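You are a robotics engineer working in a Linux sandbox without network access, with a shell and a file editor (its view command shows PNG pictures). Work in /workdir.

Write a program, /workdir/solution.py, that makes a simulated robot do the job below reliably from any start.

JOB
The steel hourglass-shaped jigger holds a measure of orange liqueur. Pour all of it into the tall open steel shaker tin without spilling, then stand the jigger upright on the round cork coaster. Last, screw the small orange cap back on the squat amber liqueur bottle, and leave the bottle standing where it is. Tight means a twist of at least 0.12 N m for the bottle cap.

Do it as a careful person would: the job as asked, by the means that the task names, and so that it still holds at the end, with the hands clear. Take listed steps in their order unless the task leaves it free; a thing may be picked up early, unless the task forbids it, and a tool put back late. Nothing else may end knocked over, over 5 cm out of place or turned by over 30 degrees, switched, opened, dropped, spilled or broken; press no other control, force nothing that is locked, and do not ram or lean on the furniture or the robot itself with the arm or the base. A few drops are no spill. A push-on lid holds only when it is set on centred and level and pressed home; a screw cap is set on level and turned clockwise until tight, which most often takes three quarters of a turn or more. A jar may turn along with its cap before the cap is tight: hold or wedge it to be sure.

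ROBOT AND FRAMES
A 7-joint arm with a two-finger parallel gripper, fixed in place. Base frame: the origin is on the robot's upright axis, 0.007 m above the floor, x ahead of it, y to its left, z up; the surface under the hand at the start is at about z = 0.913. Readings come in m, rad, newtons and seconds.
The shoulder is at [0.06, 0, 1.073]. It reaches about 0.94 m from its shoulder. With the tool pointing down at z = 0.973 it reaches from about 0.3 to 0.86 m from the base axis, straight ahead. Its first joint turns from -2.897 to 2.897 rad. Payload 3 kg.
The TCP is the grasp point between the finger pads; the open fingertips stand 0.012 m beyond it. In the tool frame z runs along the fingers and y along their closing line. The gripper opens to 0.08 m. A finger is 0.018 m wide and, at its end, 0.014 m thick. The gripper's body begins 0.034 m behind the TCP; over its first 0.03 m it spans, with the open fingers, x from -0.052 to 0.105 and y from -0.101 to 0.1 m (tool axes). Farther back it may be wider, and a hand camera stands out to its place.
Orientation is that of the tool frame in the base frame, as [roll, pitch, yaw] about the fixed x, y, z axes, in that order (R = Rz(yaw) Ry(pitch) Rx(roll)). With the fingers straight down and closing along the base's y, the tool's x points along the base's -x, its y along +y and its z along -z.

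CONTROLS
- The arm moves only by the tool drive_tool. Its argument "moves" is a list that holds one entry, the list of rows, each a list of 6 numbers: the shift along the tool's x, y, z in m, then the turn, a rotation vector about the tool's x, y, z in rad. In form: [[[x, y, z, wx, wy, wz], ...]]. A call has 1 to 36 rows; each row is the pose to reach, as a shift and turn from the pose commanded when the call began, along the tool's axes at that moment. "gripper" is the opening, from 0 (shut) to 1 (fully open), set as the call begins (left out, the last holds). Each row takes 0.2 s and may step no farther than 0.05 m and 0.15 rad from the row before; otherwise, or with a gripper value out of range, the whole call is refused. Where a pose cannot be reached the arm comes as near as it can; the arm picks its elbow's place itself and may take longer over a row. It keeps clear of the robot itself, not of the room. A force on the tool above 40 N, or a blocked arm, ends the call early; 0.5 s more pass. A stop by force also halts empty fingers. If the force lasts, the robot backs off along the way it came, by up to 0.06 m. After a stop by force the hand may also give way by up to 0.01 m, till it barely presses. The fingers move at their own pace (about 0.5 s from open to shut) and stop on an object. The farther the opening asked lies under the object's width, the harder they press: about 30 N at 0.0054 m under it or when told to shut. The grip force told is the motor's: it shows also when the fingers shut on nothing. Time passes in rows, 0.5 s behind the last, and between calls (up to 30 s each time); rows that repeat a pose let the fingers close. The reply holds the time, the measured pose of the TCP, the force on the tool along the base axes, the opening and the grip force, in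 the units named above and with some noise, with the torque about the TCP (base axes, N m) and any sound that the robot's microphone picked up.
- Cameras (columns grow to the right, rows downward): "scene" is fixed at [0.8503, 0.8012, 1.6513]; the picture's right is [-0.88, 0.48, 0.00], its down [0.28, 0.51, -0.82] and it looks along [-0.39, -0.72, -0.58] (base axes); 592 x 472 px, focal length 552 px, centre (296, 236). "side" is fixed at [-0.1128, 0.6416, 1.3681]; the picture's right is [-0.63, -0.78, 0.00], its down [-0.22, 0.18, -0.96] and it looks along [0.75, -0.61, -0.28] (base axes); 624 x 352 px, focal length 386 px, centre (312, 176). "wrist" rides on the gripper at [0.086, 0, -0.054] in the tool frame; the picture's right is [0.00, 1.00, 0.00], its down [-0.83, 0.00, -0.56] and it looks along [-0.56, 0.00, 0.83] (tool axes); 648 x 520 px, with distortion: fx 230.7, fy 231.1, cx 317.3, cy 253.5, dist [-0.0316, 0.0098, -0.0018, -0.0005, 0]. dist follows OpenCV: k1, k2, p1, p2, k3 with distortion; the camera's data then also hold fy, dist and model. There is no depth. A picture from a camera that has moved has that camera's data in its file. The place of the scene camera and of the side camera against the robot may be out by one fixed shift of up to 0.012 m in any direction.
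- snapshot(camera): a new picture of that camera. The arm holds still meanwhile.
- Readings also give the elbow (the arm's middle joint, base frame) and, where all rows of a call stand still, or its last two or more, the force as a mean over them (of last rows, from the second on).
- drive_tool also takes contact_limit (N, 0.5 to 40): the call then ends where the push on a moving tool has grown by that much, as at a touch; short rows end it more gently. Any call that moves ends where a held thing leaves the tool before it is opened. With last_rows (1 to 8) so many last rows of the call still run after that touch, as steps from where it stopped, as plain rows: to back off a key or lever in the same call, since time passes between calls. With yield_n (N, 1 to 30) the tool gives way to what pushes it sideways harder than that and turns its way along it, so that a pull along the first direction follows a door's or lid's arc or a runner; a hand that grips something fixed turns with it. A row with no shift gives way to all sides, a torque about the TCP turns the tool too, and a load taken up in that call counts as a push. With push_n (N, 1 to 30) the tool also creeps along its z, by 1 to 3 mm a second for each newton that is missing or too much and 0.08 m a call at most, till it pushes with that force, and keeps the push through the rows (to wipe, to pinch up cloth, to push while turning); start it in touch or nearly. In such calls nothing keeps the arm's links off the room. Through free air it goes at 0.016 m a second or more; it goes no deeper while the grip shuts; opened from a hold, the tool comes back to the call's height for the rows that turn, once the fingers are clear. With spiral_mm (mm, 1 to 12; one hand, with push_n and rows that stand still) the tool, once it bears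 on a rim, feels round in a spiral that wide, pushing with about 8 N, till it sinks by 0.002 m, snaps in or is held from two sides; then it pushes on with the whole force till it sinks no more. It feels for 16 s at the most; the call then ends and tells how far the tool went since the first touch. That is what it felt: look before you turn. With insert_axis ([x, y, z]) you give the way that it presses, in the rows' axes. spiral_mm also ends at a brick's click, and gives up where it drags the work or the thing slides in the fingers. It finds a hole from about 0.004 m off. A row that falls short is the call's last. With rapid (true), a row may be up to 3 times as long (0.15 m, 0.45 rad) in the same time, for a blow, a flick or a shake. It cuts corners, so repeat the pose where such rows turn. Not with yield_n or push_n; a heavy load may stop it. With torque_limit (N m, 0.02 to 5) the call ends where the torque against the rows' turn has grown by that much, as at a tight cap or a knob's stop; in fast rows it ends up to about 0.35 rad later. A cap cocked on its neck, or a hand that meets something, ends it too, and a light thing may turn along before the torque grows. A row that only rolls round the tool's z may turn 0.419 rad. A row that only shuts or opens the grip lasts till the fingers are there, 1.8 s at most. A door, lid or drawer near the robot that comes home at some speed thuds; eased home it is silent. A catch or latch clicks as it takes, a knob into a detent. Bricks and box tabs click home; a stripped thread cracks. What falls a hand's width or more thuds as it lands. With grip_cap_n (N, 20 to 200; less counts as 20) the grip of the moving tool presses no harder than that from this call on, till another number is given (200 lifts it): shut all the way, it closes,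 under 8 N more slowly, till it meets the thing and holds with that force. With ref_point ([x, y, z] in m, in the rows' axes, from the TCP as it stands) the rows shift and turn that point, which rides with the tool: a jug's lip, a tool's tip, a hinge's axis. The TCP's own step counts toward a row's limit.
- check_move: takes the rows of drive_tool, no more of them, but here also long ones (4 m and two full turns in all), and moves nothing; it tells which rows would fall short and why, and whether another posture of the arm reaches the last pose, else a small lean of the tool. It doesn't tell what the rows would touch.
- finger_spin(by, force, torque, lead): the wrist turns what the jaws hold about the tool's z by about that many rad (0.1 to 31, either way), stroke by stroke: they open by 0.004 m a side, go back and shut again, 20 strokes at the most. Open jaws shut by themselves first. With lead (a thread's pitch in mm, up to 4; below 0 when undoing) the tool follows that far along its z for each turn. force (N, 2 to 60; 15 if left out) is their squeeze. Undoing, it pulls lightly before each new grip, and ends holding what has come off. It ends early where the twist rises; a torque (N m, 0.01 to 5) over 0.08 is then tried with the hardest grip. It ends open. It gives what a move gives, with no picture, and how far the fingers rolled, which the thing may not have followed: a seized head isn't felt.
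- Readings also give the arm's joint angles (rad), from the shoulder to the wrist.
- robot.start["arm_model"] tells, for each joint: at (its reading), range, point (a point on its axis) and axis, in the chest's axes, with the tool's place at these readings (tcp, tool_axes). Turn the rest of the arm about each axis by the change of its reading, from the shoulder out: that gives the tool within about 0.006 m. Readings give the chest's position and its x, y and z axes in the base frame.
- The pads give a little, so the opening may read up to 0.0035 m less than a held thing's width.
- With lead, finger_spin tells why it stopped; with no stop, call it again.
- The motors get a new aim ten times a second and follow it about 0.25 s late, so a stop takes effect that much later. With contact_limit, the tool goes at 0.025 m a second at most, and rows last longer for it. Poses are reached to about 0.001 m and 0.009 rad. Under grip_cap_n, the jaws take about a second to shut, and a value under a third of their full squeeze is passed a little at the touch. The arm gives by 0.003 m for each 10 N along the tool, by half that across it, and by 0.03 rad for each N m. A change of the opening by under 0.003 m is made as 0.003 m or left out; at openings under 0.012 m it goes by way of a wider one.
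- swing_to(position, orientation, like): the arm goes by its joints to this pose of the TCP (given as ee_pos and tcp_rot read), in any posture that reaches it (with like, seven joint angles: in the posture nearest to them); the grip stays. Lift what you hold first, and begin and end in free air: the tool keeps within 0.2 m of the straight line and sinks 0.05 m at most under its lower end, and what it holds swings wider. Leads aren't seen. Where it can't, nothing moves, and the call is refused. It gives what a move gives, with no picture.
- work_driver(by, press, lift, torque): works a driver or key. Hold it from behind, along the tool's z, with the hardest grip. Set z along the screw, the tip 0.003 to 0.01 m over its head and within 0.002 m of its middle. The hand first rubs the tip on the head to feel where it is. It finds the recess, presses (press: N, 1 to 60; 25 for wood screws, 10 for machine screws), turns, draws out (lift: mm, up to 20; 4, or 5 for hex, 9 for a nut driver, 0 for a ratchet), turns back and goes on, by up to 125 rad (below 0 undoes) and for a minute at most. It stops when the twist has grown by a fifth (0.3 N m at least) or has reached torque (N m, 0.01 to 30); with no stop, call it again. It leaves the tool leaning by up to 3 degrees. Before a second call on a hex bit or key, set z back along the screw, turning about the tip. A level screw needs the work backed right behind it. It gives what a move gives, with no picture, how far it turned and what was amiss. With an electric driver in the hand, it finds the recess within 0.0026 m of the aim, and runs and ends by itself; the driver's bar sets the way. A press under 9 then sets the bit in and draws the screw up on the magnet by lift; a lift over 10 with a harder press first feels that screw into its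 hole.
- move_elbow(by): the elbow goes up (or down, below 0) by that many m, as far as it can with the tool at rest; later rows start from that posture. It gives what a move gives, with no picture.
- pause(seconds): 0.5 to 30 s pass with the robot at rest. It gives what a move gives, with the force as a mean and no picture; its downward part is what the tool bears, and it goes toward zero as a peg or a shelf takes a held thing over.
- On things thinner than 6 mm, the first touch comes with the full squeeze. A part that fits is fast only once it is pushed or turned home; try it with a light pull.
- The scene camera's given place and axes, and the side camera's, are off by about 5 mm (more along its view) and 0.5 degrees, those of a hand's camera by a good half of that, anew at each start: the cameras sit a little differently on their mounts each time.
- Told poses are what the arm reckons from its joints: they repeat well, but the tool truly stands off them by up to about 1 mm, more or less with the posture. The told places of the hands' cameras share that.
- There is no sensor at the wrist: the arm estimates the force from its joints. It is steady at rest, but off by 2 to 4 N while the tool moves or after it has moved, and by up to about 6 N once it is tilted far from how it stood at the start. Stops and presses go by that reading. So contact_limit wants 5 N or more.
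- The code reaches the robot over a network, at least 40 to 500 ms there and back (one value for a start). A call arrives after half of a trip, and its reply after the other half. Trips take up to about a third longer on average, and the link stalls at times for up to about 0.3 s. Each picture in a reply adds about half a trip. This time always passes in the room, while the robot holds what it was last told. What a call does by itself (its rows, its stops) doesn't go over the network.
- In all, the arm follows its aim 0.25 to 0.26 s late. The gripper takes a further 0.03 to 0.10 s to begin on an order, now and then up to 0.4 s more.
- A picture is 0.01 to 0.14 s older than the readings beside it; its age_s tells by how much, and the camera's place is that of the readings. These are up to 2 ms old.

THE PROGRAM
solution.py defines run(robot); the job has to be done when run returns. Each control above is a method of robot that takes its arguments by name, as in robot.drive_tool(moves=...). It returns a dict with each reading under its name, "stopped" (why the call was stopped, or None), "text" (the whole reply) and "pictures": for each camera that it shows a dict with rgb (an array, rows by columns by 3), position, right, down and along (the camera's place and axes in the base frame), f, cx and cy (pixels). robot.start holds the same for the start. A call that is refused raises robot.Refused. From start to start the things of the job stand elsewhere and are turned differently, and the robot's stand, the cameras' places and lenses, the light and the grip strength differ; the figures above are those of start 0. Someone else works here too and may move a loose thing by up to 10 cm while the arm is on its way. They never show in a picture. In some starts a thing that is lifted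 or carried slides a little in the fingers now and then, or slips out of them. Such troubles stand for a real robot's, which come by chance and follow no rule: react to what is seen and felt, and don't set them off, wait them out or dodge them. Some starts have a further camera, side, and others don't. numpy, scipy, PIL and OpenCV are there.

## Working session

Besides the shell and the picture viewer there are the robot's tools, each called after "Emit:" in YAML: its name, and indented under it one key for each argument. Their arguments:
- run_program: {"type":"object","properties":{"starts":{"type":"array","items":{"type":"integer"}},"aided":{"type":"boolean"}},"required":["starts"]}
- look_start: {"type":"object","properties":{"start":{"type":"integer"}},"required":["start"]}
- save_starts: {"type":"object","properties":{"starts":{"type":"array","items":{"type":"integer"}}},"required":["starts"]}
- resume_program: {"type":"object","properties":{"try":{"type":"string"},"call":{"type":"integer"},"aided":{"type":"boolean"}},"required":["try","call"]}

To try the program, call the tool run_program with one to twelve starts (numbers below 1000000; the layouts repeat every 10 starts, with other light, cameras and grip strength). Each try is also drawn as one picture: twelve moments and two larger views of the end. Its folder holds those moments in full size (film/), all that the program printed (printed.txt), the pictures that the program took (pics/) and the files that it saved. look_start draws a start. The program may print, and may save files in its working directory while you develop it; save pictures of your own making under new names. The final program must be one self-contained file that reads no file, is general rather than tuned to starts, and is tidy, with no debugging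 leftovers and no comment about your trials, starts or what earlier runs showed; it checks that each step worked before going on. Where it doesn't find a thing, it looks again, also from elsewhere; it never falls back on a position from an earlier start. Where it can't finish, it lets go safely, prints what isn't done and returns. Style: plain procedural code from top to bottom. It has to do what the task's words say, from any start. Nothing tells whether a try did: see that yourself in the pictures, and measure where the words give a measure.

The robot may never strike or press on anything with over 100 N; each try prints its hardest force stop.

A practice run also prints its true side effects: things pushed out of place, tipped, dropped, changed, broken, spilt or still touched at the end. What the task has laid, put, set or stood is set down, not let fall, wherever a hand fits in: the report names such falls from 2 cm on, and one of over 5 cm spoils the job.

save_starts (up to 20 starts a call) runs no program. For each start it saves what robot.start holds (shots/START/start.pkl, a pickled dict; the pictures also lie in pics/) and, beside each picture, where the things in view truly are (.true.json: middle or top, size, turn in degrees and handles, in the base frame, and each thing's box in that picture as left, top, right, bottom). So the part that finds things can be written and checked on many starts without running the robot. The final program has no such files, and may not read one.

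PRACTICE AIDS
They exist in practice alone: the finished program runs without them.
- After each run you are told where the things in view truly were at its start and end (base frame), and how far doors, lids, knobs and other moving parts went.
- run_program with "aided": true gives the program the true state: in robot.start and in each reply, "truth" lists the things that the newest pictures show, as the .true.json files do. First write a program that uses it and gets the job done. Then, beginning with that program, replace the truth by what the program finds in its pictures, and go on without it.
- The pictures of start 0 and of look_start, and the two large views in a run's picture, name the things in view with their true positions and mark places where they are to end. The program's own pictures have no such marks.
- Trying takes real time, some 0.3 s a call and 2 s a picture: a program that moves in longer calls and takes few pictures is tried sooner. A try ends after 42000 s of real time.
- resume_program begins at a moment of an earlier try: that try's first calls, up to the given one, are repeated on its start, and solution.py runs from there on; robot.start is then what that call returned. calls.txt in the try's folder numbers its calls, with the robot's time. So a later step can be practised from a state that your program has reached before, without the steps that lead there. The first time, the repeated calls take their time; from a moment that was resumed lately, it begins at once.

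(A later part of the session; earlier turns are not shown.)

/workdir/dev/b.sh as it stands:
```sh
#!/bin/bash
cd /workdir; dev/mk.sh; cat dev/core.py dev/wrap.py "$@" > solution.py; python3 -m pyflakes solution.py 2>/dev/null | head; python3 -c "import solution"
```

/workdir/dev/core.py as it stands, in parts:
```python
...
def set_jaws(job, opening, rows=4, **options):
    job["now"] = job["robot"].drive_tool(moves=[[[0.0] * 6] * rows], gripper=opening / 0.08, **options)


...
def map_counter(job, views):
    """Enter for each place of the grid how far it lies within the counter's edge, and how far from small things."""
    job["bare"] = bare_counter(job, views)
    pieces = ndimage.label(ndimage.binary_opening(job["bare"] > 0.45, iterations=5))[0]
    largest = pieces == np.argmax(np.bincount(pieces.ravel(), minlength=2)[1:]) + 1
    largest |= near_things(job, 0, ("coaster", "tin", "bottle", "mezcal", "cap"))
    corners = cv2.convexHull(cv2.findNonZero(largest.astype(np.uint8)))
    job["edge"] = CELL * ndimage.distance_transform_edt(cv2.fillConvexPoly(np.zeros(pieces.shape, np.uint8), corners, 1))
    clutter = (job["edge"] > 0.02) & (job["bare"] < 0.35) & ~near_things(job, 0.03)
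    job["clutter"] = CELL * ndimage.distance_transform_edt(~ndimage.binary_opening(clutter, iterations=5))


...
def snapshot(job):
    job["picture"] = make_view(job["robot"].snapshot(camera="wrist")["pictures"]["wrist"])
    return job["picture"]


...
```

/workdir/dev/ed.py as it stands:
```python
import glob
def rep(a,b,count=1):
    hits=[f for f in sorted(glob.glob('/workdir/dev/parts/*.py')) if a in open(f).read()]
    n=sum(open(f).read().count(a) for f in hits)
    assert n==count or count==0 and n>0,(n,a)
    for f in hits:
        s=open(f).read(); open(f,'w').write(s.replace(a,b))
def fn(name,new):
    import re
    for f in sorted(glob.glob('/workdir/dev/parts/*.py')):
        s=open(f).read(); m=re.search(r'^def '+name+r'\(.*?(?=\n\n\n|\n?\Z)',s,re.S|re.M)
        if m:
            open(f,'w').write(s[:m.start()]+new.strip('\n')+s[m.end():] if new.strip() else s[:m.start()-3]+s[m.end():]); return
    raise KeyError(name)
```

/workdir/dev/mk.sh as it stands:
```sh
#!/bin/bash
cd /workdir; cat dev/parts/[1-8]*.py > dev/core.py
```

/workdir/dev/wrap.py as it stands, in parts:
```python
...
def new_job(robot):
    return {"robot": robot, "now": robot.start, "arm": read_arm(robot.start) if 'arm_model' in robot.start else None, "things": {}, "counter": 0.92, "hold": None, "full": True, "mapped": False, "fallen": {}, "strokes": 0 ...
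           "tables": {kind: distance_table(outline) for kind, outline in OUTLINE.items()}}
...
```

View /tmp/v.png

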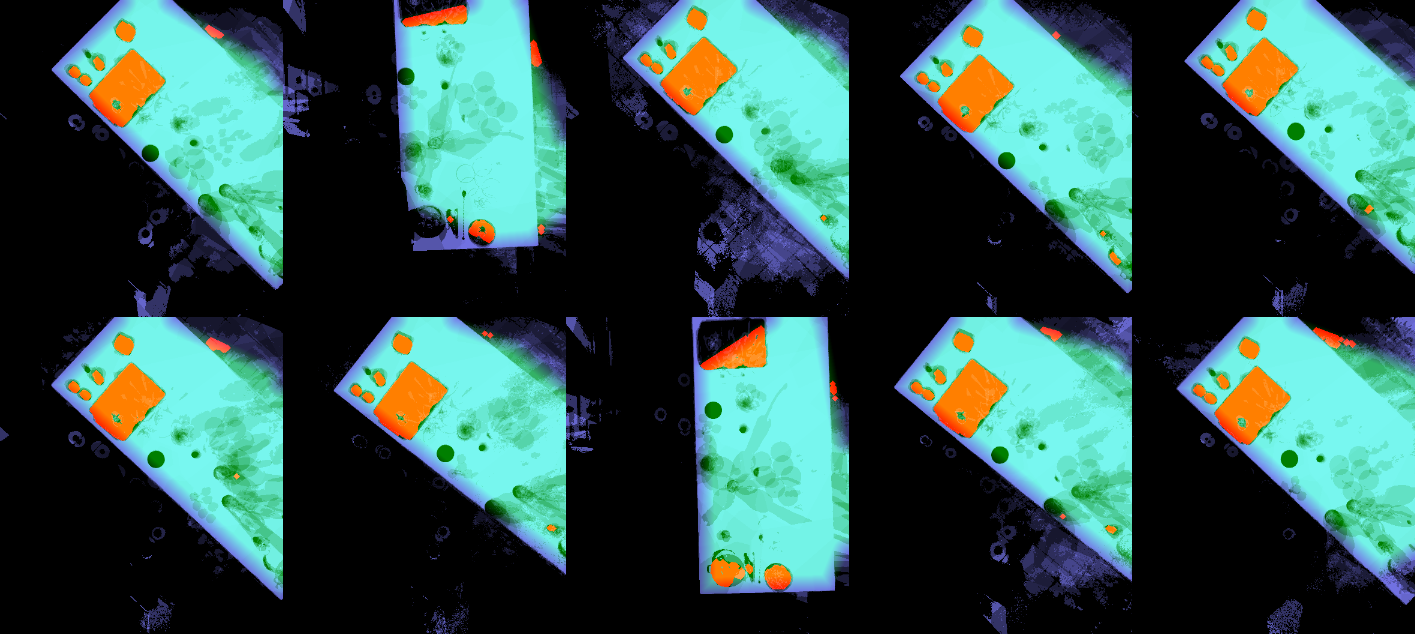

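```bash
cd /workdir/dev; export OMP_NUM_THREADS=1 OPENBLAS_NUM_THREADS=1
cat > /tmp/p.py <<'EOF'
from ed import *
rep('(job["bare"] < 0.35)','(job["bare"] < 0.2)')
EOF
PYTHONPATH=. python3 /tmp/p.py; ./b.sh
```

```text
(no output)
```

Emit:
run_program:
  starts: [60,62,63,64,68,61]
  aided: true

```text
start 60: the program ran to its end; ended at 702 s after 414 calls; force stops 0; side effects: none; picture: runs/018_start60/film.png
truly, at the start (base frame, m): jigger middle [0.756, 0.281, 0.981], turned -111.0 degrees; shaker tin middle [0.602, 0.198, 1.003], turned 163.0 degrees; coaster top [0.427, 0.254, 0.926], turned 160.0 degrees; orange liqueur bottle middle [0.747, -0.028, 1.029], turned -75.0 degrees
truly, at the end (base frame, m): jigger middle [0.426, 0.253, 0.987], turned -46.0 degrees; shaker tin middle [0.602, 0.198, 1.003], turned 163.0 degrees; coaster top [0.427, 0.254, 0.926], turned 160.0 degrees; orange liqueur bottle middle [0.748, -0.029, 1.029], turned -74.0 degrees; bottle cap middle [0.748, -0.029, 1.13], turned -23.0 degrees; bottle pourer middle [0.865, 0.039, 1.293], turned -135.0 degrees
Done.

start 62: the program ran to its end; ended at 694 s after 471 calls; force stops 0; side effects: none; picture: runs/018_start62/film.png
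truly, at the start (base frame, m): jigger middle [0.656, 0.132, 0.989], turned 29.0 degrees; shaker tin middle [0.683, 0.297, 1.011], turned -41.0 degrees; coaster top [0.472, 0.363, 0.934], turned -136.0 degrees; orange liqueur bottle middle [0.784, 0.18, 1.037], turned -81.0 degrees
truly, at the end (base frame, m): jigger middle [0.468, 0.363, 0.995], turned 58.0 degrees; shaker tin middle [0.683, 0.297, 1.011], turned -41.0 degrees; coaster top [0.472, 0.363, 0.934], turned -136.0 degrees; orange liqueur bottle middle [0.783, 0.183, 1.037], turned -80.0 degrees; bottle pourer middle [0.895, 0.108, 1.3], turned -135.0 degrees; bottle cap middle [0.783, 0.183, 1.137], turned 93.0 degrees
Done.

start 63: the program ran to its end; ended at 629 s after 423 calls; force stops 0; side effects: none; picture: runs/018_start63/film.png
truly, at the start (base frame, m): jigger middle [0.636, 0.068, 0.975], turned -145.0 degrees; shaker tin middle [0.853, 0.293, 0.997], turned -165.0 degrees; coaster top [0.468, 0.213, 0.92], turned -84.0 degrees; orange liqueur bottle middle [0.735, -0.056, 1.023], turned 113.0 degrees
truly, at the end (base frame, m): jigger middle [0.463, 0.212, 0.981], turned -121.0 degrees; shaker tin middle [0.853, 0.293, 0.997], turned -165.0 degrees; coaster top [0.468, 0.213, 0.92], turned -84.0 degrees; orange liqueur bottle middle [0.735, -0.055, 1.023], turned 112.0 degrees; bottle cap middle [0.735, -0.055, 1.124], turned 79.0 degrees; bottle pourer middle [0.868, 0.019, 1.287], turned -134.0 degrees
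Done.

start 64: the program ran to its end; ended at 636 s after 427 calls; force stops 0; side effects: none; picture: runs/018_start64/film.png
truly, at the start (base frame, m): jigger middle [0.616, 0.257, 0.978], turned 46.0 degrees; shaker tin middle [0.894, 0.363, 1.0], turned 105.0 degrees; coaster top [0.505, 0.382, 0.923], turned -82.0 degrees; orange liqueur bottle middle [0.849, -0.023, 1.026], turned -91.0 degrees
truly, at the end (base frame, m): jigger middle [0.5, 0.379, 0.984], turned 76.0 degrees; shaker tin middle [0.894, 0.363, 1.0], turned 105.0 degrees; coaster top [0.505, 0.382, 0.923], turned -82.0 degrees; orange liqueur bottle middle [0.848, -0.021, 1.026], turned -89.0 degrees; bottle pourer middle [0.889, 0.124, 1.29], turned -133.0 degrees; bottle cap middle [0.848, -0.021, 1.127], turned 13.0 degrees
Done.

start 68: the program ran to its end; ended at 789 s after 443 calls; force stops 0; side effects: none; picture: runs/018_start68/film.png
truly, at the start (base frame, m): jigger middle [0.535, 0.398, 0.986], turned -47.0 degrees; shaker tin middle [0.785, 0.224, 1.008], turned 128.0 degrees; coaster top [0.427, 0.343, 0.931], turned -145.0 degrees; orange liqueur bottle middle [0.727, 0.049, 1.034], turned -41.0 degrees; martini glass middle [0.362, 0.501, 1.008], turned 121.0 degrees; garnish board middle [0.165, 0.525, 0.948], turned 143.0 degrees; egg middle [0.207, 0.557, 0.961], turned -17.0 degrees; terracotta dish middle [0.281, 0.584, 0.961], turned 141.0 degrees
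truly, at the end (base frame, m): jigger middle [0.427, 0.344, 0.992], turned -138.0 degrees; shaker tin middle [0.785, 0.224, 1.008], turned 128.0 degrees; coaster top [0.427, 0.343, 0.931], turned -145.0 degrees; orange liqueur bottle middle [0.73, 0.05, 1.034], turned -43.0 degrees; bottle cap middle [0.73, 0.05, 1.134], turned 23.0 degrees; bottle pourer middle [0.881, 0.133, 1.298], turned -129.0 degrees
Done.

start 61: the program ran to its end; ended at 641 s after 409 calls; force stops 0; side effects: none; picture: runs/018_start61/film.png
truly, at the start (base frame, m): jigger middle [0.308, 0.548, 0.987], turned -10.0 degrees; shaker tin middle [0.632, 0.456, 1.009], turned -160.0 degrees; coaster top [0.267, 0.701, 0.932], turned 139.0 degrees; orange liqueur bottle middle [0.315, 0.27, 1.035], turned -162.0 degrees; bottle pourer middle [0.442, 0.314, 1.299], turned -178.0 degrees; mezcal bottle middle [0.442, 0.314, 1.101], turned -178.0 degrees; ice cube middle [0.401, -0.076, 1.015], turned 106.0 degrees; ice cube middle [0.441, -0.096, 1.015], turned 28.0 degrees; ice cube middle [0.363, -0.099, 1.015], turned 153.0 degrees; lime juice glass middle [0.396, 0.044, 0.962], turned 92.0 degrees; ice cube middle [0.403, -0.121, 1.015], turned 121.0 degrees; ice cube middle [0.398, -0.078, 0.991], turned 72.0 degrees; pint glass middle [0.634, 0.119, 1.001], turned 92.0 degrees; ice cube middle [0.438, -0.095, 0.991], turned 53.0 degrees; ice cube middle [0.443, -0.142, 1.015], turned -33.0 degrees; ice cube middle [0.364, -0.103, 0.991], turned 174.0 degrees
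truly, at the end (base frame, m): jigger middle [0.263, 0.699, 0.993], turned 26.0 degrees; shaker tin middle [0.632, 0.456, 1.009], turned -160.0 degrees; coaster top [0.267, 0.701, 0.932], turned 139.0 degrees; orange liqueur bottle middle [0.314, 0.272, 1.035], turned -161.0 degrees; bottle pourer middle [0.442, 0.314, 1.299], turned -178.0 degrees; bottle cap middle [0.314, 0.272, 1.135], turned -16.0 degrees; mezcal bottle middle [0.442, 0.314, 1.101], turned -178.0 degrees
Done.
```

```bash
cd /workdir/runs; for s in 60 61 62 63 64 68; do echo == $s; grep -E " (twist|cap) " 018_start$s/notes.txt | grep -v -E "hold|watch|shift|grip|find" | tail -4 | cut -c1-150; grep -E "touched|sunk|REFUSED|carry" 018_start$s/notes.txt | cut -c1-130; done
```

```text
== 60
348 t=605 cap [ 0.0003 -0.0001 -0.0002] TRUE [0.748, -0.029, 1.13] -75.0 rel 68.0 tilt 0
380 t=651 twist 15 0.0988 
409 t=691 twist 15 0.18 
412 t=695 cap [ 0.0001  0.0007 -0.0007] TRUE [0.748, -0.029, 1.13] -74.0 rel 51.0 tilt 0
37 t=75 carry tin 7.18 ([0.7482 0.3447 1.1724] [0.5948 0.3474 1.2166] [0.5462 0.2576 1.1879]) 
49 t=110 carry coaster 9.10 ([0.4961 0.2613 1.0707] [0.4111 0.3332 1.1641] [0.4233 0.2539 1.0229]) 
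59 t=133 touched [ 0.0002 -0.0002  0.0011] 
91 t=189 carry bottle 4.04 ([0.7203 0.3109 1.0117] [0.712  0.2562 1.0854] [0.7121 0.0278 1.1995] [ 0.7476 -0.0267  1.1895]) 
104 t=213 sunk [-0.0005  0.0001 -0.0012] 
109 t=223 sunk [-0.0006 -0.0004 -0.0011] 
114 t=233 sunk [ 0.0006  0.0003 -0.0164] 
== 61
369 t=585 twist 14 0.13 
372 t=590 cap [-0.0001 -0.0001  0.0015] TRUE [0.314, 0.272, 1.136] -161.0 rel 150.0 tilt 0
404 t=632 twist 15 0.18 
407 t=635 cap [-0.0004 -0.0001  0.0002] TRUE [0.314, 0.272, 1.135] -161.0 rel 145.0 tilt 0
22 t=52 REFUSED swing_to it found no way there; nothing moved 
40 t=77 carry tin 4.57 ([0.5514 0.4623 1.1937]) 
48 t=104 carry coaster 7.94 ([0.3836 0.6124 1.0467] [0.3441 0.4863 1.0281] [0.3384 0.54   1.1165] [0.2629 0.6984 1.0289]) 
60 t=130 touched [-0.0001 -0.0004  0.0011] 
87 t=174 carry bottle 3.91 ([0.3446 0.4848 1.0876] [0.3211 0.3786 1.1965] [0.3142 0.2705 1.1948]) 
98 t=197 sunk [ 0.0001  0.     -0.0152] 
== 62
431 t=640 twist 15 0.16 
434 t=644 cap [ 0.0003 -0.0003 -0.0018] TRUE [0.784, 0.183, 1.137] -80.0 rel 179.0 tilt 0
466 t=684 twist 16 0.20 
469 t=688 cap [ 0.0003 -0.0004 -0.0015] TRUE [0.783, 0.183, 1.137] -80.0 rel 173.0 tilt 0
40 t=74 carry tin 4.26 ([0.5078 0.1567 1.0484] [0.5485 0.2445 1.1867] [0.6022 0.3133 1.1955]) 
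52 t=107 carry coaster 8.63 ([0.542  0.3159 1.0743] [0.5731 0.2805 1.0307] [0.5038 0.2617 1.0307] [0.4915 0.2507 1.0448] [0.4671 0
66 t=131 touched [-0.0006  0.0003  0.0013] 
92 t=172 carry bottle 8.01 ([0.7296 0.455  1.0262] [0.7478 0.4409 1.1349] [0.7932 0.2421 1.231 ] [0.7829 0.1794 1.1975]) 
105 t=196 sunk [-0.0003 -0.0003 -0.0043] 
110 t=205 sunk [ 0.0003 -0.0003 -0.0045] 
115 t=214 sunk [ 0.0002 -0.0003 -0.0165] 
== 63
357 t=544 cap [-0.0006  0.0007 -0.0003] TRUE [0.735, -0.056, 1.124] 113.0 rel 342.0 tilt 0
389 t=584 twist 15 0.12 
418 t=618 twist 15 0.19 
421 t=622 cap [-0.0007 -0.0007 -0.0003] TRUE [0.735, -0.055, 1.124] 112.0 rel 327.0 tilt 0
39 t=73 carry tin 4.17 ([0.6903 0.1768 1.1799] [0.7736 0.2959 1.1821]) 
49 t=102 carry coaster 10.38 ([0.7159 0.3464 1.1049] [0.6163 0.2019 1.0392] [0.466  0.2177 1.0551] [0.4646 0.2122 1.0173]) 
61 t=125 touched [-0.0006 -0.0002  0.0004] 
88 t=168 carry bottle 3.54 ([0.6781 0.1029 1.0746] [0.6996 0.0533 1.1846] [ 0.7369 -0.0582  1.1845]) 
99 t=189 sunk [-0.0008  0.0006 -0.0156] 
== 64
387 t=581 twist 14 0.13 
390 t=586 cap [ 0.0011 -0.0015 -0.0014] TRUE [0.848, -0.021, 1.127] -89.0 rel 108.0 tilt 0
422 t=626 twist 15 0.17 
425 t=630 cap [ 0.0002 -0.0001 -0.0026] TRUE [0.848, -0.021, 1.127] -89.0 rel 102.0 tilt 0
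39 t=71 carry tin 4.30 ([0.696 0.286 1.134] [0.8109 0.3661 1.1869]) 
49 t=99 carry coaster 8.24 ([0.5738 0.2902 1.0204] [0.5872 0.2884 1.0204] [0.4796 0.2742 1.0204] [0.4992 0.3799 1.0219]) 
61 t=122 touched [-0.0002  0.0001 -0.0002] 
89 t=166 carry bottle 3.57 ([0.7281 0.249  1.0156] [0.8059 0.0504 1.203 ] [ 0.8482 -0.0236  1.1873]) 
100 t=189 sunk [ 0.      0.0008 -0.0153] 
== 68
377 t=686 cap [ 0.0002 -0.0003 -0.0003] TRUE [0.729, 0.05, 1.135] -40.0 rel 90.0 tilt 0
409 t=735 twist 15 0.15 
438 t=776 twist 15 0.23 
441 t=781 cap [-0.0009 -0.0013  0.    ] TRUE [0.73, 0.05, 1.134] -43.0 rel 66.0 tilt 0
40 t=95 carry tin 5.75 ([0.4876 0.3394 1.1833] [0.4512 0.2621 1.2224] [0.3936 0.1969 1.0802] [0.524  0.1024 1.18  ] [0.6612 0.2207
58 t=148 carry coaster 9.29 ([0.52   0.2691 1.0704] [0.5121 0.2877 1.0609] [0.5483 0.2828 1.1258] [0.4678 0.3149 1.1221] [0.4271 0
72 t=177 touched [ 0.0005  0.0002 -0.0003] 
100 t=231 carry bottle 3.40 ([0.6805 0.2663 1.1609] [0.7288 0.127  1.2064] [0.7292 0.0477 1.195 ]) 
111 t=256 sunk [ 0.0002 -0.0008 -0.0162] 
```

View /workdir/runs/018_start68/film.png

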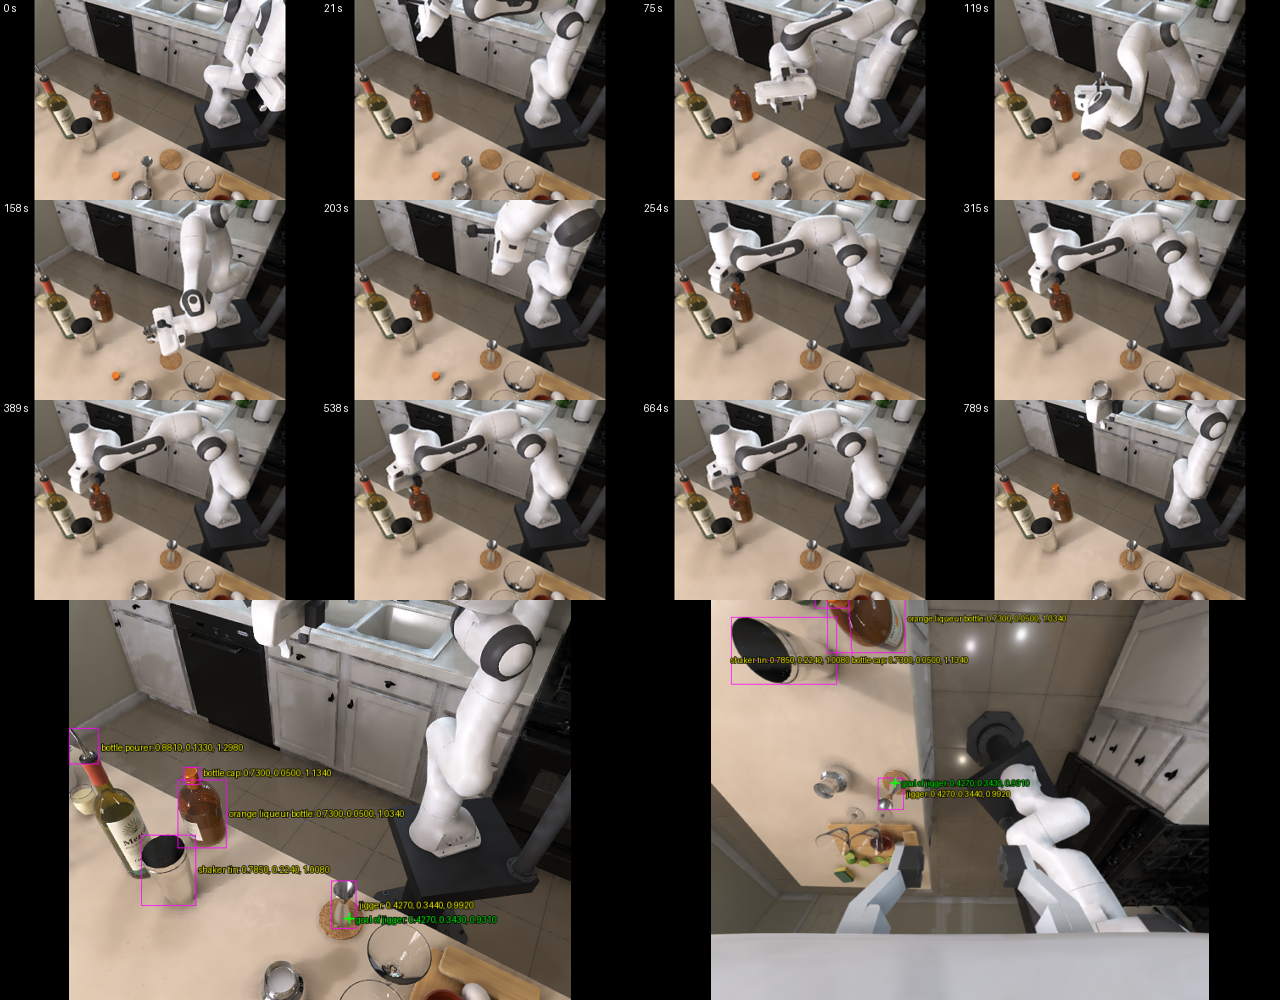

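Emit:
run_program:
  starts: [3,19,66,65,67,69]
  aided: true

```text
start 3: the program ran to its end; ended at 650 s after 402 calls; force stops 0; side effects: none; picture: runs/019_start3/film.png
truly, at the start (base frame, m): jigger middle [0.636, 0.068, 0.971], turned -145.0 degrees; shaker tin middle [0.853, 0.293, 0.993], turned -165.0 degrees; coaster top [0.468, 0.213, 0.916], turned -84.0 degrees; orange liqueur bottle middle [0.735, -0.056, 1.019], turned 113.0 degrees
truly, at the end (base frame, m): jigger middle [0.466, 0.213, 0.977], turned -120.0 degrees; shaker tin middle [0.853, 0.293, 0.993], turned -165.0 degrees; coaster top [0.468, 0.213, 0.916], turned -84.0 degrees; orange liqueur bottle middle [0.737, -0.053, 1.019], turned 113.0 degrees; bottle cap middle [0.737, -0.053, 1.12], turned 79.0 degrees; bottle pourer middle [0.868, 0.019, 1.283], turned -134.0 degrees
Done.

start 19: the program ran to its end; ended at 709 s after 441 calls; force stops 0; side effects: none; picture: runs/019_start19/film.png
truly, at the start (base frame, m): jigger middle [0.484, 0.145, 0.99], turned -32.0 degrees; shaker tin middle [0.74, 0.225, 1.012], turned -35.0 degrees; coaster top [0.466, 0.319, 0.935], turned 123.0 degrees; orange liqueur bottle middle [0.715, -0.017, 1.038], turned 68.0 degrees
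truly, at the end (base frame, m): jigger middle [0.464, 0.316, 0.996], turned 41.0 degrees; shaker tin middle [0.74, 0.225, 1.012], turned -35.0 degrees; coaster top [0.466, 0.319, 0.935], turned 123.0 degrees; orange liqueur bottle middle [0.713, -0.02, 1.038], turned 67.0 degrees; bottle cap middle [0.713, -0.02, 1.139], turned 10.0 degrees; bottle pourer middle [0.836, 0.049, 1.302], turned -133.0 degrees
Done.

start 66: the program ran to its end; ended at 614 s after 388 calls; force stops 0; side effects: none; picture: runs/019_start66/film.png
truly, at the start (base frame, m): jigger middle [0.553, 0.247, 0.974], turned -129.0 degrees; shaker tin middle [0.773, 0.473, 0.996], turned -1.0 degrees; coaster top [0.494, 0.353, 0.919], turned 32.0 degrees; orange liqueur bottle middle [0.768, 0.042, 1.022], turned 143.0 degrees
truly, at the end (base frame, m): jigger middle [0.481, 0.351, 0.98], turned -153.0 degrees; shaker tin middle [0.773, 0.473, 0.996], turned -1.0 degrees; coaster top [0.494, 0.353, 0.919], turned 32.0 degrees; orange liqueur bottle middle [0.768, 0.041, 1.022], turned 145.0 degrees; bottle cap middle [0.768, 0.041, 1.123], turned 15.0 degrees; bottle pourer middle [0.924, 0.134, 1.286], turned -128.0 degrees
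Done.

start 65: the program ran to its end; ended at 741 s after 476 calls; force stops 0; side effects: none; picture: runs/019_start65/film.png
truly, at the start (base frame, m): jigger middle [0.682, 0.095, 0.972], turned 61.0 degrees; shaker tin middle [0.769, 0.387, 0.994], turned -26.0 degrees; coaster top [0.458, 0.318, 0.917], turned -27.0 degrees; orange liqueur bottle middle [0.836, 0.238, 1.02], turned -68.0 degrees; bottle pourer middle [0.878, 0.074, 1.284], turned -133.0 degrees
truly, at the end (base frame, m): jigger middle [0.458, 0.318, 0.978], turned 122.0 degrees; shaker tin middle [0.769, 0.387, 0.994], turned -26.0 degrees; coaster top [0.458, 0.318, 0.917], turned -27.0 degrees; orange liqueur bottle middle [0.835, 0.237, 1.02], turned -73.0 degrees; bottle pourer middle [0.878, 0.074, 1.284], turned -133.0 degrees; bottle cap middle [0.835, 0.237, 1.121], turned -14.0 degrees
Done.

start 67: the program ran to its end; ended at 622 s after 419 calls; force stops 0; side effects: none; picture: runs/019_start67/film.png
truly, at the start (base frame, m): jigger middle [0.359, 0.468, 0.986], turned 94.0 degrees; shaker tin middle [0.689, 0.241, 1.008], turned 43.0 degrees; coaster top [0.407, 0.604, 0.931], turned -94.0 degrees; orange liqueur bottle middle [0.378, 0.294, 1.034], turned 65.0 degrees
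truly, at the end (base frame, m): jigger middle [0.406, 0.604, 0.992], turned 135.0 degrees; shaker tin middle [0.689, 0.241, 1.008], turned 43.0 degrees; coaster top [0.407, 0.604, 0.931], turned -94.0 degrees; orange liqueur bottle middle [0.379, 0.294, 1.034], turned 65.0 degrees; bottle pourer middle [0.524, 0.161, 1.298], turned -178.0 degrees; bottle cap middle [0.379, 0.294, 1.135], turned 14.0 degrees; mezcal bottle middle [0.524, 0.161, 1.1], turned -178.0 degrees
Done.

start 69: the program ran to its end; ended at 618 s after 386 calls; force stops 0; side effects: none; picture: runs/019_start69/film.png
truly, at the start (base frame, m): jigger middle [0.484, 0.145, 0.971], turned -32.0 degrees; shaker tin middle [0.74, 0.225, 0.993], turned -35.0 degrees; coaster top [0.466, 0.319, 0.916], turned 123.0 degrees; orange liqueur bottle middle [0.715, -0.017, 1.019], turned 68.0 degrees
truly, at the end (base frame, m): jigger middle [0.459, 0.321, 0.977], turned 21.0 degrees; shaker tin middle [0.74, 0.225, 0.993], turned -35.0 degrees; coaster top [0.466, 0.319, 0.916], turned 123.0 degrees; orange liqueur bottle middle [0.716, -0.016, 1.019], turned 69.0 degrees; bottle cap middle [0.716, -0.016, 1.12], turned 81.0 degrees; bottle pourer middle [0.836, 0.049, 1.283], turned -133.0 degrees
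Done.
```

```bash
cd /workdir/runs; for s in 66 69; do echo == $s; grep -v -E " (find|things|grip) |the force on the tool" 019_start$s/notes.txt | sed -n '/carry tin/,/watch cap/p' | cut -c1-170; done
```

```text
== 66
41 t=81 carry tin 4.12 ([0.6351 0.3092 1.1365] [0.7585 0.3932 1.183 ]) 
43 t=86 hold jigger [-0.0729  0.      0.0118] [ 0.9909  0.     -0.1344] 0.41 0.41 0.35 0.0183 TRUE [0.635, 0.31, 1.124] 2
43 t=86 watch tin [0.7728 0.4732 0.9125] 0.81 0.96 88.00 TRUE [0.773, 0.473, 0.996] 0
45 t=90 hold jigger [-0.0729  0.      0.0112] [ 0.9915  0.     -0.1304] 0.41 0.41 0.34 0.0183 TRUE [0.759, 0.393, 1.172] 1
45 t=90 shift tin [0.7728 0.4732 0.9125] [-0.0005  0.0013 -0.0007] [0. 0. 1.] TRUE [0.773, 0.473, 0.996] 0
47 t=93 hold jigger [-0.0727  0.      0.0117] [ 0.9909  0.     -0.1344] 0.37 0.36 0.30 0.0183 TRUE [0.757, 0.394, 1.037] 1
47 t=93 watch tin [0.7731 0.474  0.9117] 0.85 0.96 56.00 TRUE [0.773, 0.473, 0.996] 0
47 t=93 shift tin [0.7731 0.474  0.9117] [ 0.0003  0.0008 -0.0008] [0. 0. 1.] TRUE [0.773, 0.473, 0.996] 0
51 t=109 hold jigger [-0.0732  0.      0.0084] [ 0.9959  0.     -0.0907] 0.35 0.15 0.27 0.018 TRUE [0.759, 0.395, 1.038] 4
51 t=109 carry coaster 7.57 ([0.6872 0.2847 1.0206] [0.5675 0.3292 1.0629] [0.4941 0.3499 1.0179]) 
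53 t=114 hold jigger [-0.0734  0.      0.008 ] [ 0.9964  0.     -0.0847] 0.44 0.43 0.34 0.018 TRUE [0.69, 0.28, 1.011] 37
55 t=118 hold jigger [-0.0736  0.      0.0083] [ 0.9967  0.     -0.0807] 0.42 0.38 0.33 0.018 TRUE [0.572, 0.325, 1.053] 38
55 t=118 watch coaster [0.4951 0.353  0.9129] 0.60 0.98 60.00 TRUE [0.494, 0.353, 0.916] 0
57 t=122 hold jigger [-0.0735  0.      0.0071] [ 0.999   0.     -0.0448] 0.45 -0.0087 0.38 0.018 TRUE [0.494, 0.351, 1.007] 5
57 t=122 shift coaster [0.4951 0.353  0.9129] [ 0.0009  0.0013 -0.0003] [0. 0. 1.] TRUE [0.494, 0.353, 0.916] 0
59 t=125 hold jigger [-0.0736  0.      0.0069] [ 0.9992  0.     -0.0408] 0.50 0.49 0.43 0.018 TRUE [0.495, 0.352, 0.99] 2
61 t=130 touched [ 0.      0.0001 -0.0003] 
65 t=136 watch jigger [0.4878 0.3543 0.9188] 0.19 0.94 164.00 TRUE [0.481, 0.351, 0.98] 0
66 t=136 watch coaster [0.4938 0.3512 0.9128] 0.65 0.64 50.00 TRUE [0.494, 0.353, 0.916] 0
66 t=136 shift jigger [0.4878 0.3542 0.9188] [-0.0074  0.0012 -0.    ] [0. 0. 1.] TRUE [0.481, 0.351, 0.98] 0
66 t=136 shift coaster [0.4938 0.3512 0.9129] [-0.0013 -0.0019  0.    ] [0. 0. 1.] TRUE [0.494, 0.353, 0.916] 0
73 t=155 watch cap [0.7066 0.3853 0.9132] 0.77 0.98 115.00 TRUE [0.707, 0.387, 0.925] 0
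== 69
39 t=76 carry tin 3.96 ([0.5596 0.1905 1.0951] [0.6628 0.2325 1.1781]) 
41 t=81 hold jigger [-0.0714 -0.0006  0.0043] [ 0.9976  0.     -0.0697] 0.31 0.28 0.36 0.0188 TRUE [0.561, 0.189, 1.085] 1
41 t=81 watch tin [0.743  0.2269 0.909 ] 0.83 0.96 86.00 TRUE [0.74, 0.225, 0.993] 0
43 t=85 hold jigger [-0.0712 -0.0006  0.0097] [ 0.9928  0.     -0.1195] 0.40 0.38 0.33 0.0188 TRUE [0.664, 0.232, 1.168] 1
43 t=85 shift tin [0.743  0.2269 0.909 ] [ 0.0009  0.0001 -0.0009] [0. 0. 1.] TRUE [0.74, 0.225, 0.993] 0
45 t=89 hold jigger [-0.0712 -0.0006  0.01  ] [ 0.9928  0.     -0.1195] 0.34 0.31 0.27 0.0188 TRUE [0.664, 0.233, 1.034] 1
45 t=89 watch tin [0.7415 0.2257 0.9089] 0.88 0.95 51.67 TRUE [0.74, 0.225, 0.993] 0
45 t=89 shift tin [0.7416 0.2257 0.9089] [-0.0014 -0.0012 -0.0001] [0. 0. 1.] TRUE [0.74, 0.225, 0.993] 0
49 t=104 hold jigger [-0.073  -0.      0.0099] [ 0.9954  0.     -0.0956] 0.41 0.16 0.31 0.0182 TRUE [0.664, 0.231, 1.032] 2
49 t=104 carry coaster 10.26 ([0.6377 0.3316 1.0886] [0.4628 0.2528 1.0711] [0.4616 0.319  1.0145]) 
51 t=110 hold jigger [-0.0736 -0.      0.006 ] [ 0.9994  0.     -0.0358] 0.50 0.23 0.43 0.0182 TRUE [0.637, 0.331, 1.077] 13
53 t=114 hold jigger [-0.0736 -0.      0.0057] [ 0.9995  0.     -0.0318] 0.50 0.50 0.43 0.0182 TRUE [0.463, 0.252, 1.06] 10
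55 t=118 hold jigger [-0.0736 -0.0002  0.0057] [ 0.9995  0.     -0.0318] 0.46 0.45 0.39 0.0182 TRUE [0.463, 0.319, 1.003] 2
55 t=118 shift coaster [0.4643 0.3198 0.9099] [0. 0. 0.] [0. 0. 1.] TRUE [0.466, 0.319, 0.913] 0
57 t=120 hold jigger [-0.0736 -0.0002  0.0057] [ 0.9995  0.     -0.0318] 0.51 0.50 0.44 0.0182 TRUE [0.464, 0.319, 0.987] 1
59 t=125 touched [ 0.0008  0.0001 -0.0001] 
63 t=132 watch jigger [0.4586 0.322  0.9155] 0.52 0.87 161.00 TRUE [0.459, 0.321, 0.977] 0
64 t=132 watch coaster [0.4646 0.3196 0.9102] 0.66 0.76 57.00 TRUE [0.466, 0.319, 0.913] 0
64 t=132 shift jigger [0.4588 0.322  0.9153] [-0.0055  0.0022 -0.0006] [0. 0. 1.] TRUE [0.459, 0.321, 0.977] 0
64 t=132 shift coaster [0.4646 0.3196 0.9104] [ 0.0003 -0.0002  0.0005] [0. 0. 1.] TRUE [0.466, 0.319, 0.913] 0
71 t=151 watch cap [0.6425 0.3211 0.9097] 0.61 0.54 115.00 TRUE [0.642, 0.32, 0.922] 0
```

```bash
cd /workdir/dev; cat > tj.py <<'EOF'
from data import *
for run in sys.argv[1:]:
    LOG,NOTES=pickle.load(open('../runs/'+run+'/log.pkl','rb'))
    for k in [i for i,a in NOTES if a[0]=='touched']:
      print(run,k)
      for i in range(k-4,k+4):
        n,kw,r,st=LOG[i]
        t=[t for t in r.get('truth',[]) if t['name']=='jigger']
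        print(' ',i,n[:5],r.get('ee_pos'),r.get('tcp_rot'),r.get('contact_force'),r.get('opening'),[(x['centre'],x['tilt']) for x in t])
EOF
python3 tj.py 019_start66 019_start69 018_start64 019_start65
```

```text
019_start66 62
  58 drive [0.495, 0.3496, 1.0012] [-3.11, -1.525, 1.463] [-2.9, -2.3, 2.2] 0.018 [([0.495, 0.352, 0.99], 2)]
  59 snaps None None None None [([0.495, 0.352, 0.99], 2)]
  60 drive [0.495, 0.3496, 0.9923] [3.141, -1.529, 1.496] [-2.9, -3.0, 3.3] 0.018 [([0.495, 0.352, 0.981], 2)]
  61 drive [0.4949, 0.3494, 0.9923] [-3.131, -1.529, 1.485] [-2.9, -3.1, 3.1] 0.018 [([0.495, 0.352, 0.981], 2)]
  62 drive [0.4949, 0.3495, 0.9923] [-3.135, -1.529, 1.489] [-3.0, -2.8, 2.3] 0.027 [([0.491, 0.35, 0.981], 1)]
  63 drive [0.4949, 0.3495, 0.9923] [-3.135, -1.529, 1.489] [-2.9, -2.8, 2.4] 0.0601 [([0.481, 0.351, 0.98], 0)]
  64 drive [0.491, 0.2928, 1.0486] [-3.135, -1.529, 1.489] [-1.6, -2.1, 1.6] 0.0601 [([0.481, 0.351, 0.98], 0)]
  65 snaps None None None None [([0.481, 0.351, 0.98], 0)]
019_start69 60
  56 drive [0.4618, 0.3186, 0.9988] [3.041, -1.539, 0.398] [-1.9, -2.7, 2.3] 0.0182 [([0.464, 0.319, 0.987], 1)]
  57 snaps None None None None [([0.464, 0.319, 0.987], 1)]
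  58 drive [0.4619, 0.3185, 0.9895] [3.044, -1.54, 0.394] [-1.8, -3.0, 4.1] 0.0182 [([0.464, 0.319, 0.978], 1)]
  59 drive [0.4619, 0.319, 0.9896] [2.976, -1.539, 0.469] [-1.3, -2.1, 3.2] 0.0182 [([0.464, 0.319, 0.978], 1)]
  60 drive [0.4619, 0.319, 0.9897] [3.127, -1.529, 0.318] [-0.5, -0.6, 2.9] 0.0271 [([0.459, 0.321, 0.977], 0)]
  61 drive [0.4619, 0.319, 0.9897] [3.127, -1.529, 0.318] [-0.4, -0.6, 2.9] 0.0601 [([0.459, 0.321, 0.977], 0)]
  62 drive [0.4068, 0.3019, 1.0461] [-3.065, -1.536, 0.227] [-0.5, 0.1, 1.0] 0.0601 [([0.459, 0.321, 0.977], 0)]
  63 snaps None None None None [([0.459, 0.321, 0.977], 0)]
018_start64 62
  58 drive [0.5004, 0.3786, 1.0057] [3.13, -1.429, 0.312] [0.1, 1.6, 4.0] 0.0184 [([0.502, 0.379, 0.994], 2)]
  59 snaps None None None None [([0.502, 0.379, 0.994], 2)]
  60 drive [0.5002, 0.3787, 0.9968] [-3.115, -1.44, 0.274] [1.6, 1.0, 4.0] 0.0184 [([0.502, 0.38, 0.985], 2)]
  61 drive [0.5, 0.3787, 0.9969] [3.131, -1.433, 0.309] [0.8, 1.3, 3.9] 0.0184 [([0.502, 0.379, 0.985], 2)]
  62 drive [0.5, 0.3787, 0.9969] [3.131, -1.433, 0.311] [1.2, 1.4, 2.8] 0.0274 [([0.5, 0.379, 0.984], 0)]
  63 drive [0.5, 0.3787, 0.9969] [3.131, -1.433, 0.311] [1.1, 1.3, 2.8] 0.0604 [([0.5, 0.379, 0.984], 0)]
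  64 drive [0.4471, 0.3621, 1.0535] [3.131, -1.433, 0.309] [3.6, 1.3, 2.7] 0.0604 [([0.5, 0.379, 0.984], 0)]
  65 snaps None None None None [([0.5, 0.379, 0.984], 0)]
019_start65 62
  58 drive [0.4581, 0.3185, 0.9984] [-3.133, -1.354, 0.136] [-1.4, -0.4, 2.3] 0.0183 [([0.458, 0.318, 0.988], 0)]
  59 snaps None None None None [([0.458, 0.318, 0.988], 0)]
  60 drive [0.458, 0.3188, 0.9885] [-3.135, -1.354, 0.146] [-0.4, -0.4, 2.1] 0.0183 [([0.458, 0.319, 0.978], 0)]
  61 drive [0.458, 0.3187, 0.9885] [-3.133, -1.354, 0.146] [-0.4, -0.8, 2.3] 0.0183 [([0.458, 0.318, 0.978], 0)]
  62 drive [0.458, 0.3187, 0.9885] [-3.133, -1.354, 0.145] [-0.2, -0.8, 1.7] 0.0273 [([0.458, 0.318, 0.978], 0)]
  63 drive [0.458, 0.3187, 0.9885] [-3.133, -1.354, 0.145] [-0.2, -0.9, 1.6] 0.0603 [([0.458, 0.318, 0.978], 0)]
  64 drive [0.4022, 0.3105, 1.0465] [-3.138, -1.354, 0.143] [2.1, -2.3, 0.7] 0.0603 [([0.458, 0.318, 0.978], 0)]
  65 snaps None None None None [([0.458, 0.318, 0.978], 0)]
```

```bash
cd /workdir/dev; cat e6.py | head -30; cat > e8.py <<'EOF'


def run(robot):
    job=new_job(robot)
    def show(tag):
        r=job['now']; print(tag,r['opening'],r['grasp_force'],[(x['centre'],x['tilt'],x['yaw']) for x in r.get('truth',[]) if x['name']=='jigger'])
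    robot.snapshot(camera='wrist')
    set_jaws(job,0,2); show('held')
    for o in (0.021,0.024,0.027,0.027,0.027,0.031,0.035,0.04,0.045,0.05,0.06):
        set_jaws(job,o,2); show(o)
EOF
./b.sh e8.py
```

```text
def tr(job,*tag):
    v=look(job); note(job,*tag,TRUE['bottle']['centre'],TRUE['bottle']['yaw'],(TRUE['cap']['yaw']-TRUE['bottle']['yaw'])%360); return v
def main(job):
    rb=job['robot']; job.update(pickle.load(open('/workdir/runs/009_start38/log.pkl','rb'))[0][45][3]); job['now']=rb.pause(seconds=0.5)
    def roll(a,step,still=0,**k):
        n=int(np.ceil(abs(a)/step)); job['now']=rb.drive_tool(moves=[[[0,0,0,0,0,a*min(i+1,n)/n] for i in range(n+still)]],**k); return job['now']['ft_torque'][2]
    set_jaws(job,0.045); p0,R0=tool(job); last=0
    for N,A in [(20,.42)]*3+[(20,.25)]+[(20,.1)]*5+[(20,.2)]*2+[(10,.1)]*3+[(15,.1)]*3+[(25,.1)]*3+[(3,.1)]*3:
        glide(job,p0+last*0.0006*UP,R0); glide(job,p0,R0); set_jaws(job,0,6,grip_cap_n=200); last=N
        job['now']=rb.drive_tool(moves=[[[0]*6]*8],push_n=N)
        t=[roll(A,0.05,push_n=N)]
        for k in range(3): t+=[roll(-0.04,0.014,push_n=N),roll(0.04,0.014,push_n=N)]
        t=np.array(t); z=tool(job)[0][2]
        set_jaws(job,0.045); tr(job,N,t,round((t[::2].mean()-t[1::2].mean())/2,2),round(z-p0[2],4))cat: e8.py: No such file or directory
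```

Emit:
resume_program:
  try: "019_start66"
  call: 61
  aided: true

```text
start 66: the program ran to its end; ended at 989 s after 258 calls; force stops 0; side effects: jigger tipped; jigger on the floor; jigger was dropped, not set down; picture: runs/020_start66/film.png
truly, at the start (base frame, m): jigger middle [0.553, 0.247, 0.974], turned -129.0 degrees; shaker tin middle [0.773, 0.473, 0.996], turned -1.0 degrees; coaster top [0.494, 0.353, 0.919], turned 32.0 degrees; orange liqueur bottle middle [0.768, 0.042, 1.022], turned 143.0 degrees
truly, at the end (base frame, m): jigger middle [0.494, -0.315, 0.015], turned -105.0 degrees; shaker tin middle [0.773, 0.473, 0.996], turned -1.0 degrees; coaster top [0.494, 0.353, 0.919], turned 32.0 degrees; orange liqueur bottle middle [0.768, 0.042, 1.022], turned 143.0 degrees
Trouble: the jigger is not found.
Trouble: the jigger is not found.
Trouble: the jigger is not found.
Trouble: the jigger is not found.
Trouble: the jigger is not found.
Trouble: the jigger is not found.
Not done: the liqueur is not poured into the tin; the jigger does not stand on the coaster; the cap is not tight on the bottle.
```

```bash
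cd /workdir/dev; ./b.sh dev/e8.py; tail -3 ../solution.py
```

```text
    set_jaws(job,0,2); show('held')
    for o in (0.021,0.024,0.027,0.027,0.027,0.031,0.035,0.04,0.045,0.05,0.06):
        set_jaws(job,o,2); show(o)
```

Emit:
resume_program:
  try: "019_start66"
  call: 61
  aided: true

```text
start 66: the program ran to its end; ended at 144 s after 13 calls; force stops 0; side effects: none; picture: runs/021_start66/film.png
truly, at the start (base frame, m): jigger middle [0.553, 0.247, 0.974], turned -129.0 degrees; shaker tin middle [0.773, 0.473, 0.996], turned -1.0 degrees; coaster top [0.494, 0.353, 0.919], turned 32.0 degrees; orange liqueur bottle middle [0.768, 0.042, 1.022], turned 143.0 degrees
truly, at the end (base frame, m): jigger middle [0.495, 0.351, 0.98], turned -151.0 degrees; shaker tin middle [0.773, 0.473, 0.996], turned -1.0 degrees; coaster top [0.494, 0.353, 0.919], turned 32.0 degrees; orange liqueur bottle middle [0.768, 0.042, 1.022], turned 143.0 degrees; coaster middle [0.494, 0.353, 0.916], turned 32.0 degrees; martini glass middle [0.399, 0.492, 0.996], turned 122.0 degrees; shaker cap middle [0.606, 0.482, 0.999], turned 142.0 degrees; shaker strainer top middle [0.607, 0.482, 0.95], turned 142.0 degrees; bottle cap middle [0.707, 0.387, 0.925], turned 142.0 degrees; martini glass middle [0.467, 0.586, 0.996], turned -58.0 degrees; terracotta dish middle [0.316, 0.575, 0.949], turned 142.0 degrees; egg middle [0.243, 0.546, 0.949], turned -16.0 degrees; garnish board middle [0.201, 0.513, 0.937], turned 144.0 degrees; cutting board middle [0.293, 0.655, 0.921], turned 143.0 degrees
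held 0.018 39.2 [([0.495, 0.352, 0.981], 2, -139.0)]
0.021 0.0208 0.0 [([0.495, 0.351, 0.98], 0, -151.0)]
0.024 0.0239 0.1 [([0.495, 0.351, 0.98], 0, -151.0)]
0.027 0.027 0.0 [([0.495, 0.351, 0.98], 0, -151.0)]
0.027 0.027 0.1 [([0.495, 0.351, 0.98], 0, -151.0)]
0.027 0.027 0.2 [([0.495, 0.351, 0.98], 0, -151.0)]
0.031 0.031 0.0 [([0.495, 0.351, 0.98], 0, -151.0)]
0.035 0.035 0.2 [([0.495, 0.351, 0.98], 0, -151.0)]
0.04 0.04 0.0 [([0.495, 0.351, 0.98], 0, -151.0)]
0.045 0.045 0.1 [([0.495, 0.351, 0.98], 0, -151.0)]
0.05 0.0499 0.0 [([0.495, 0.351, 0.98], 0, -151.0)]
0.06 0.0598 0.1 [([0.495, 0.351, 0.98], 0, -151.0)]
```

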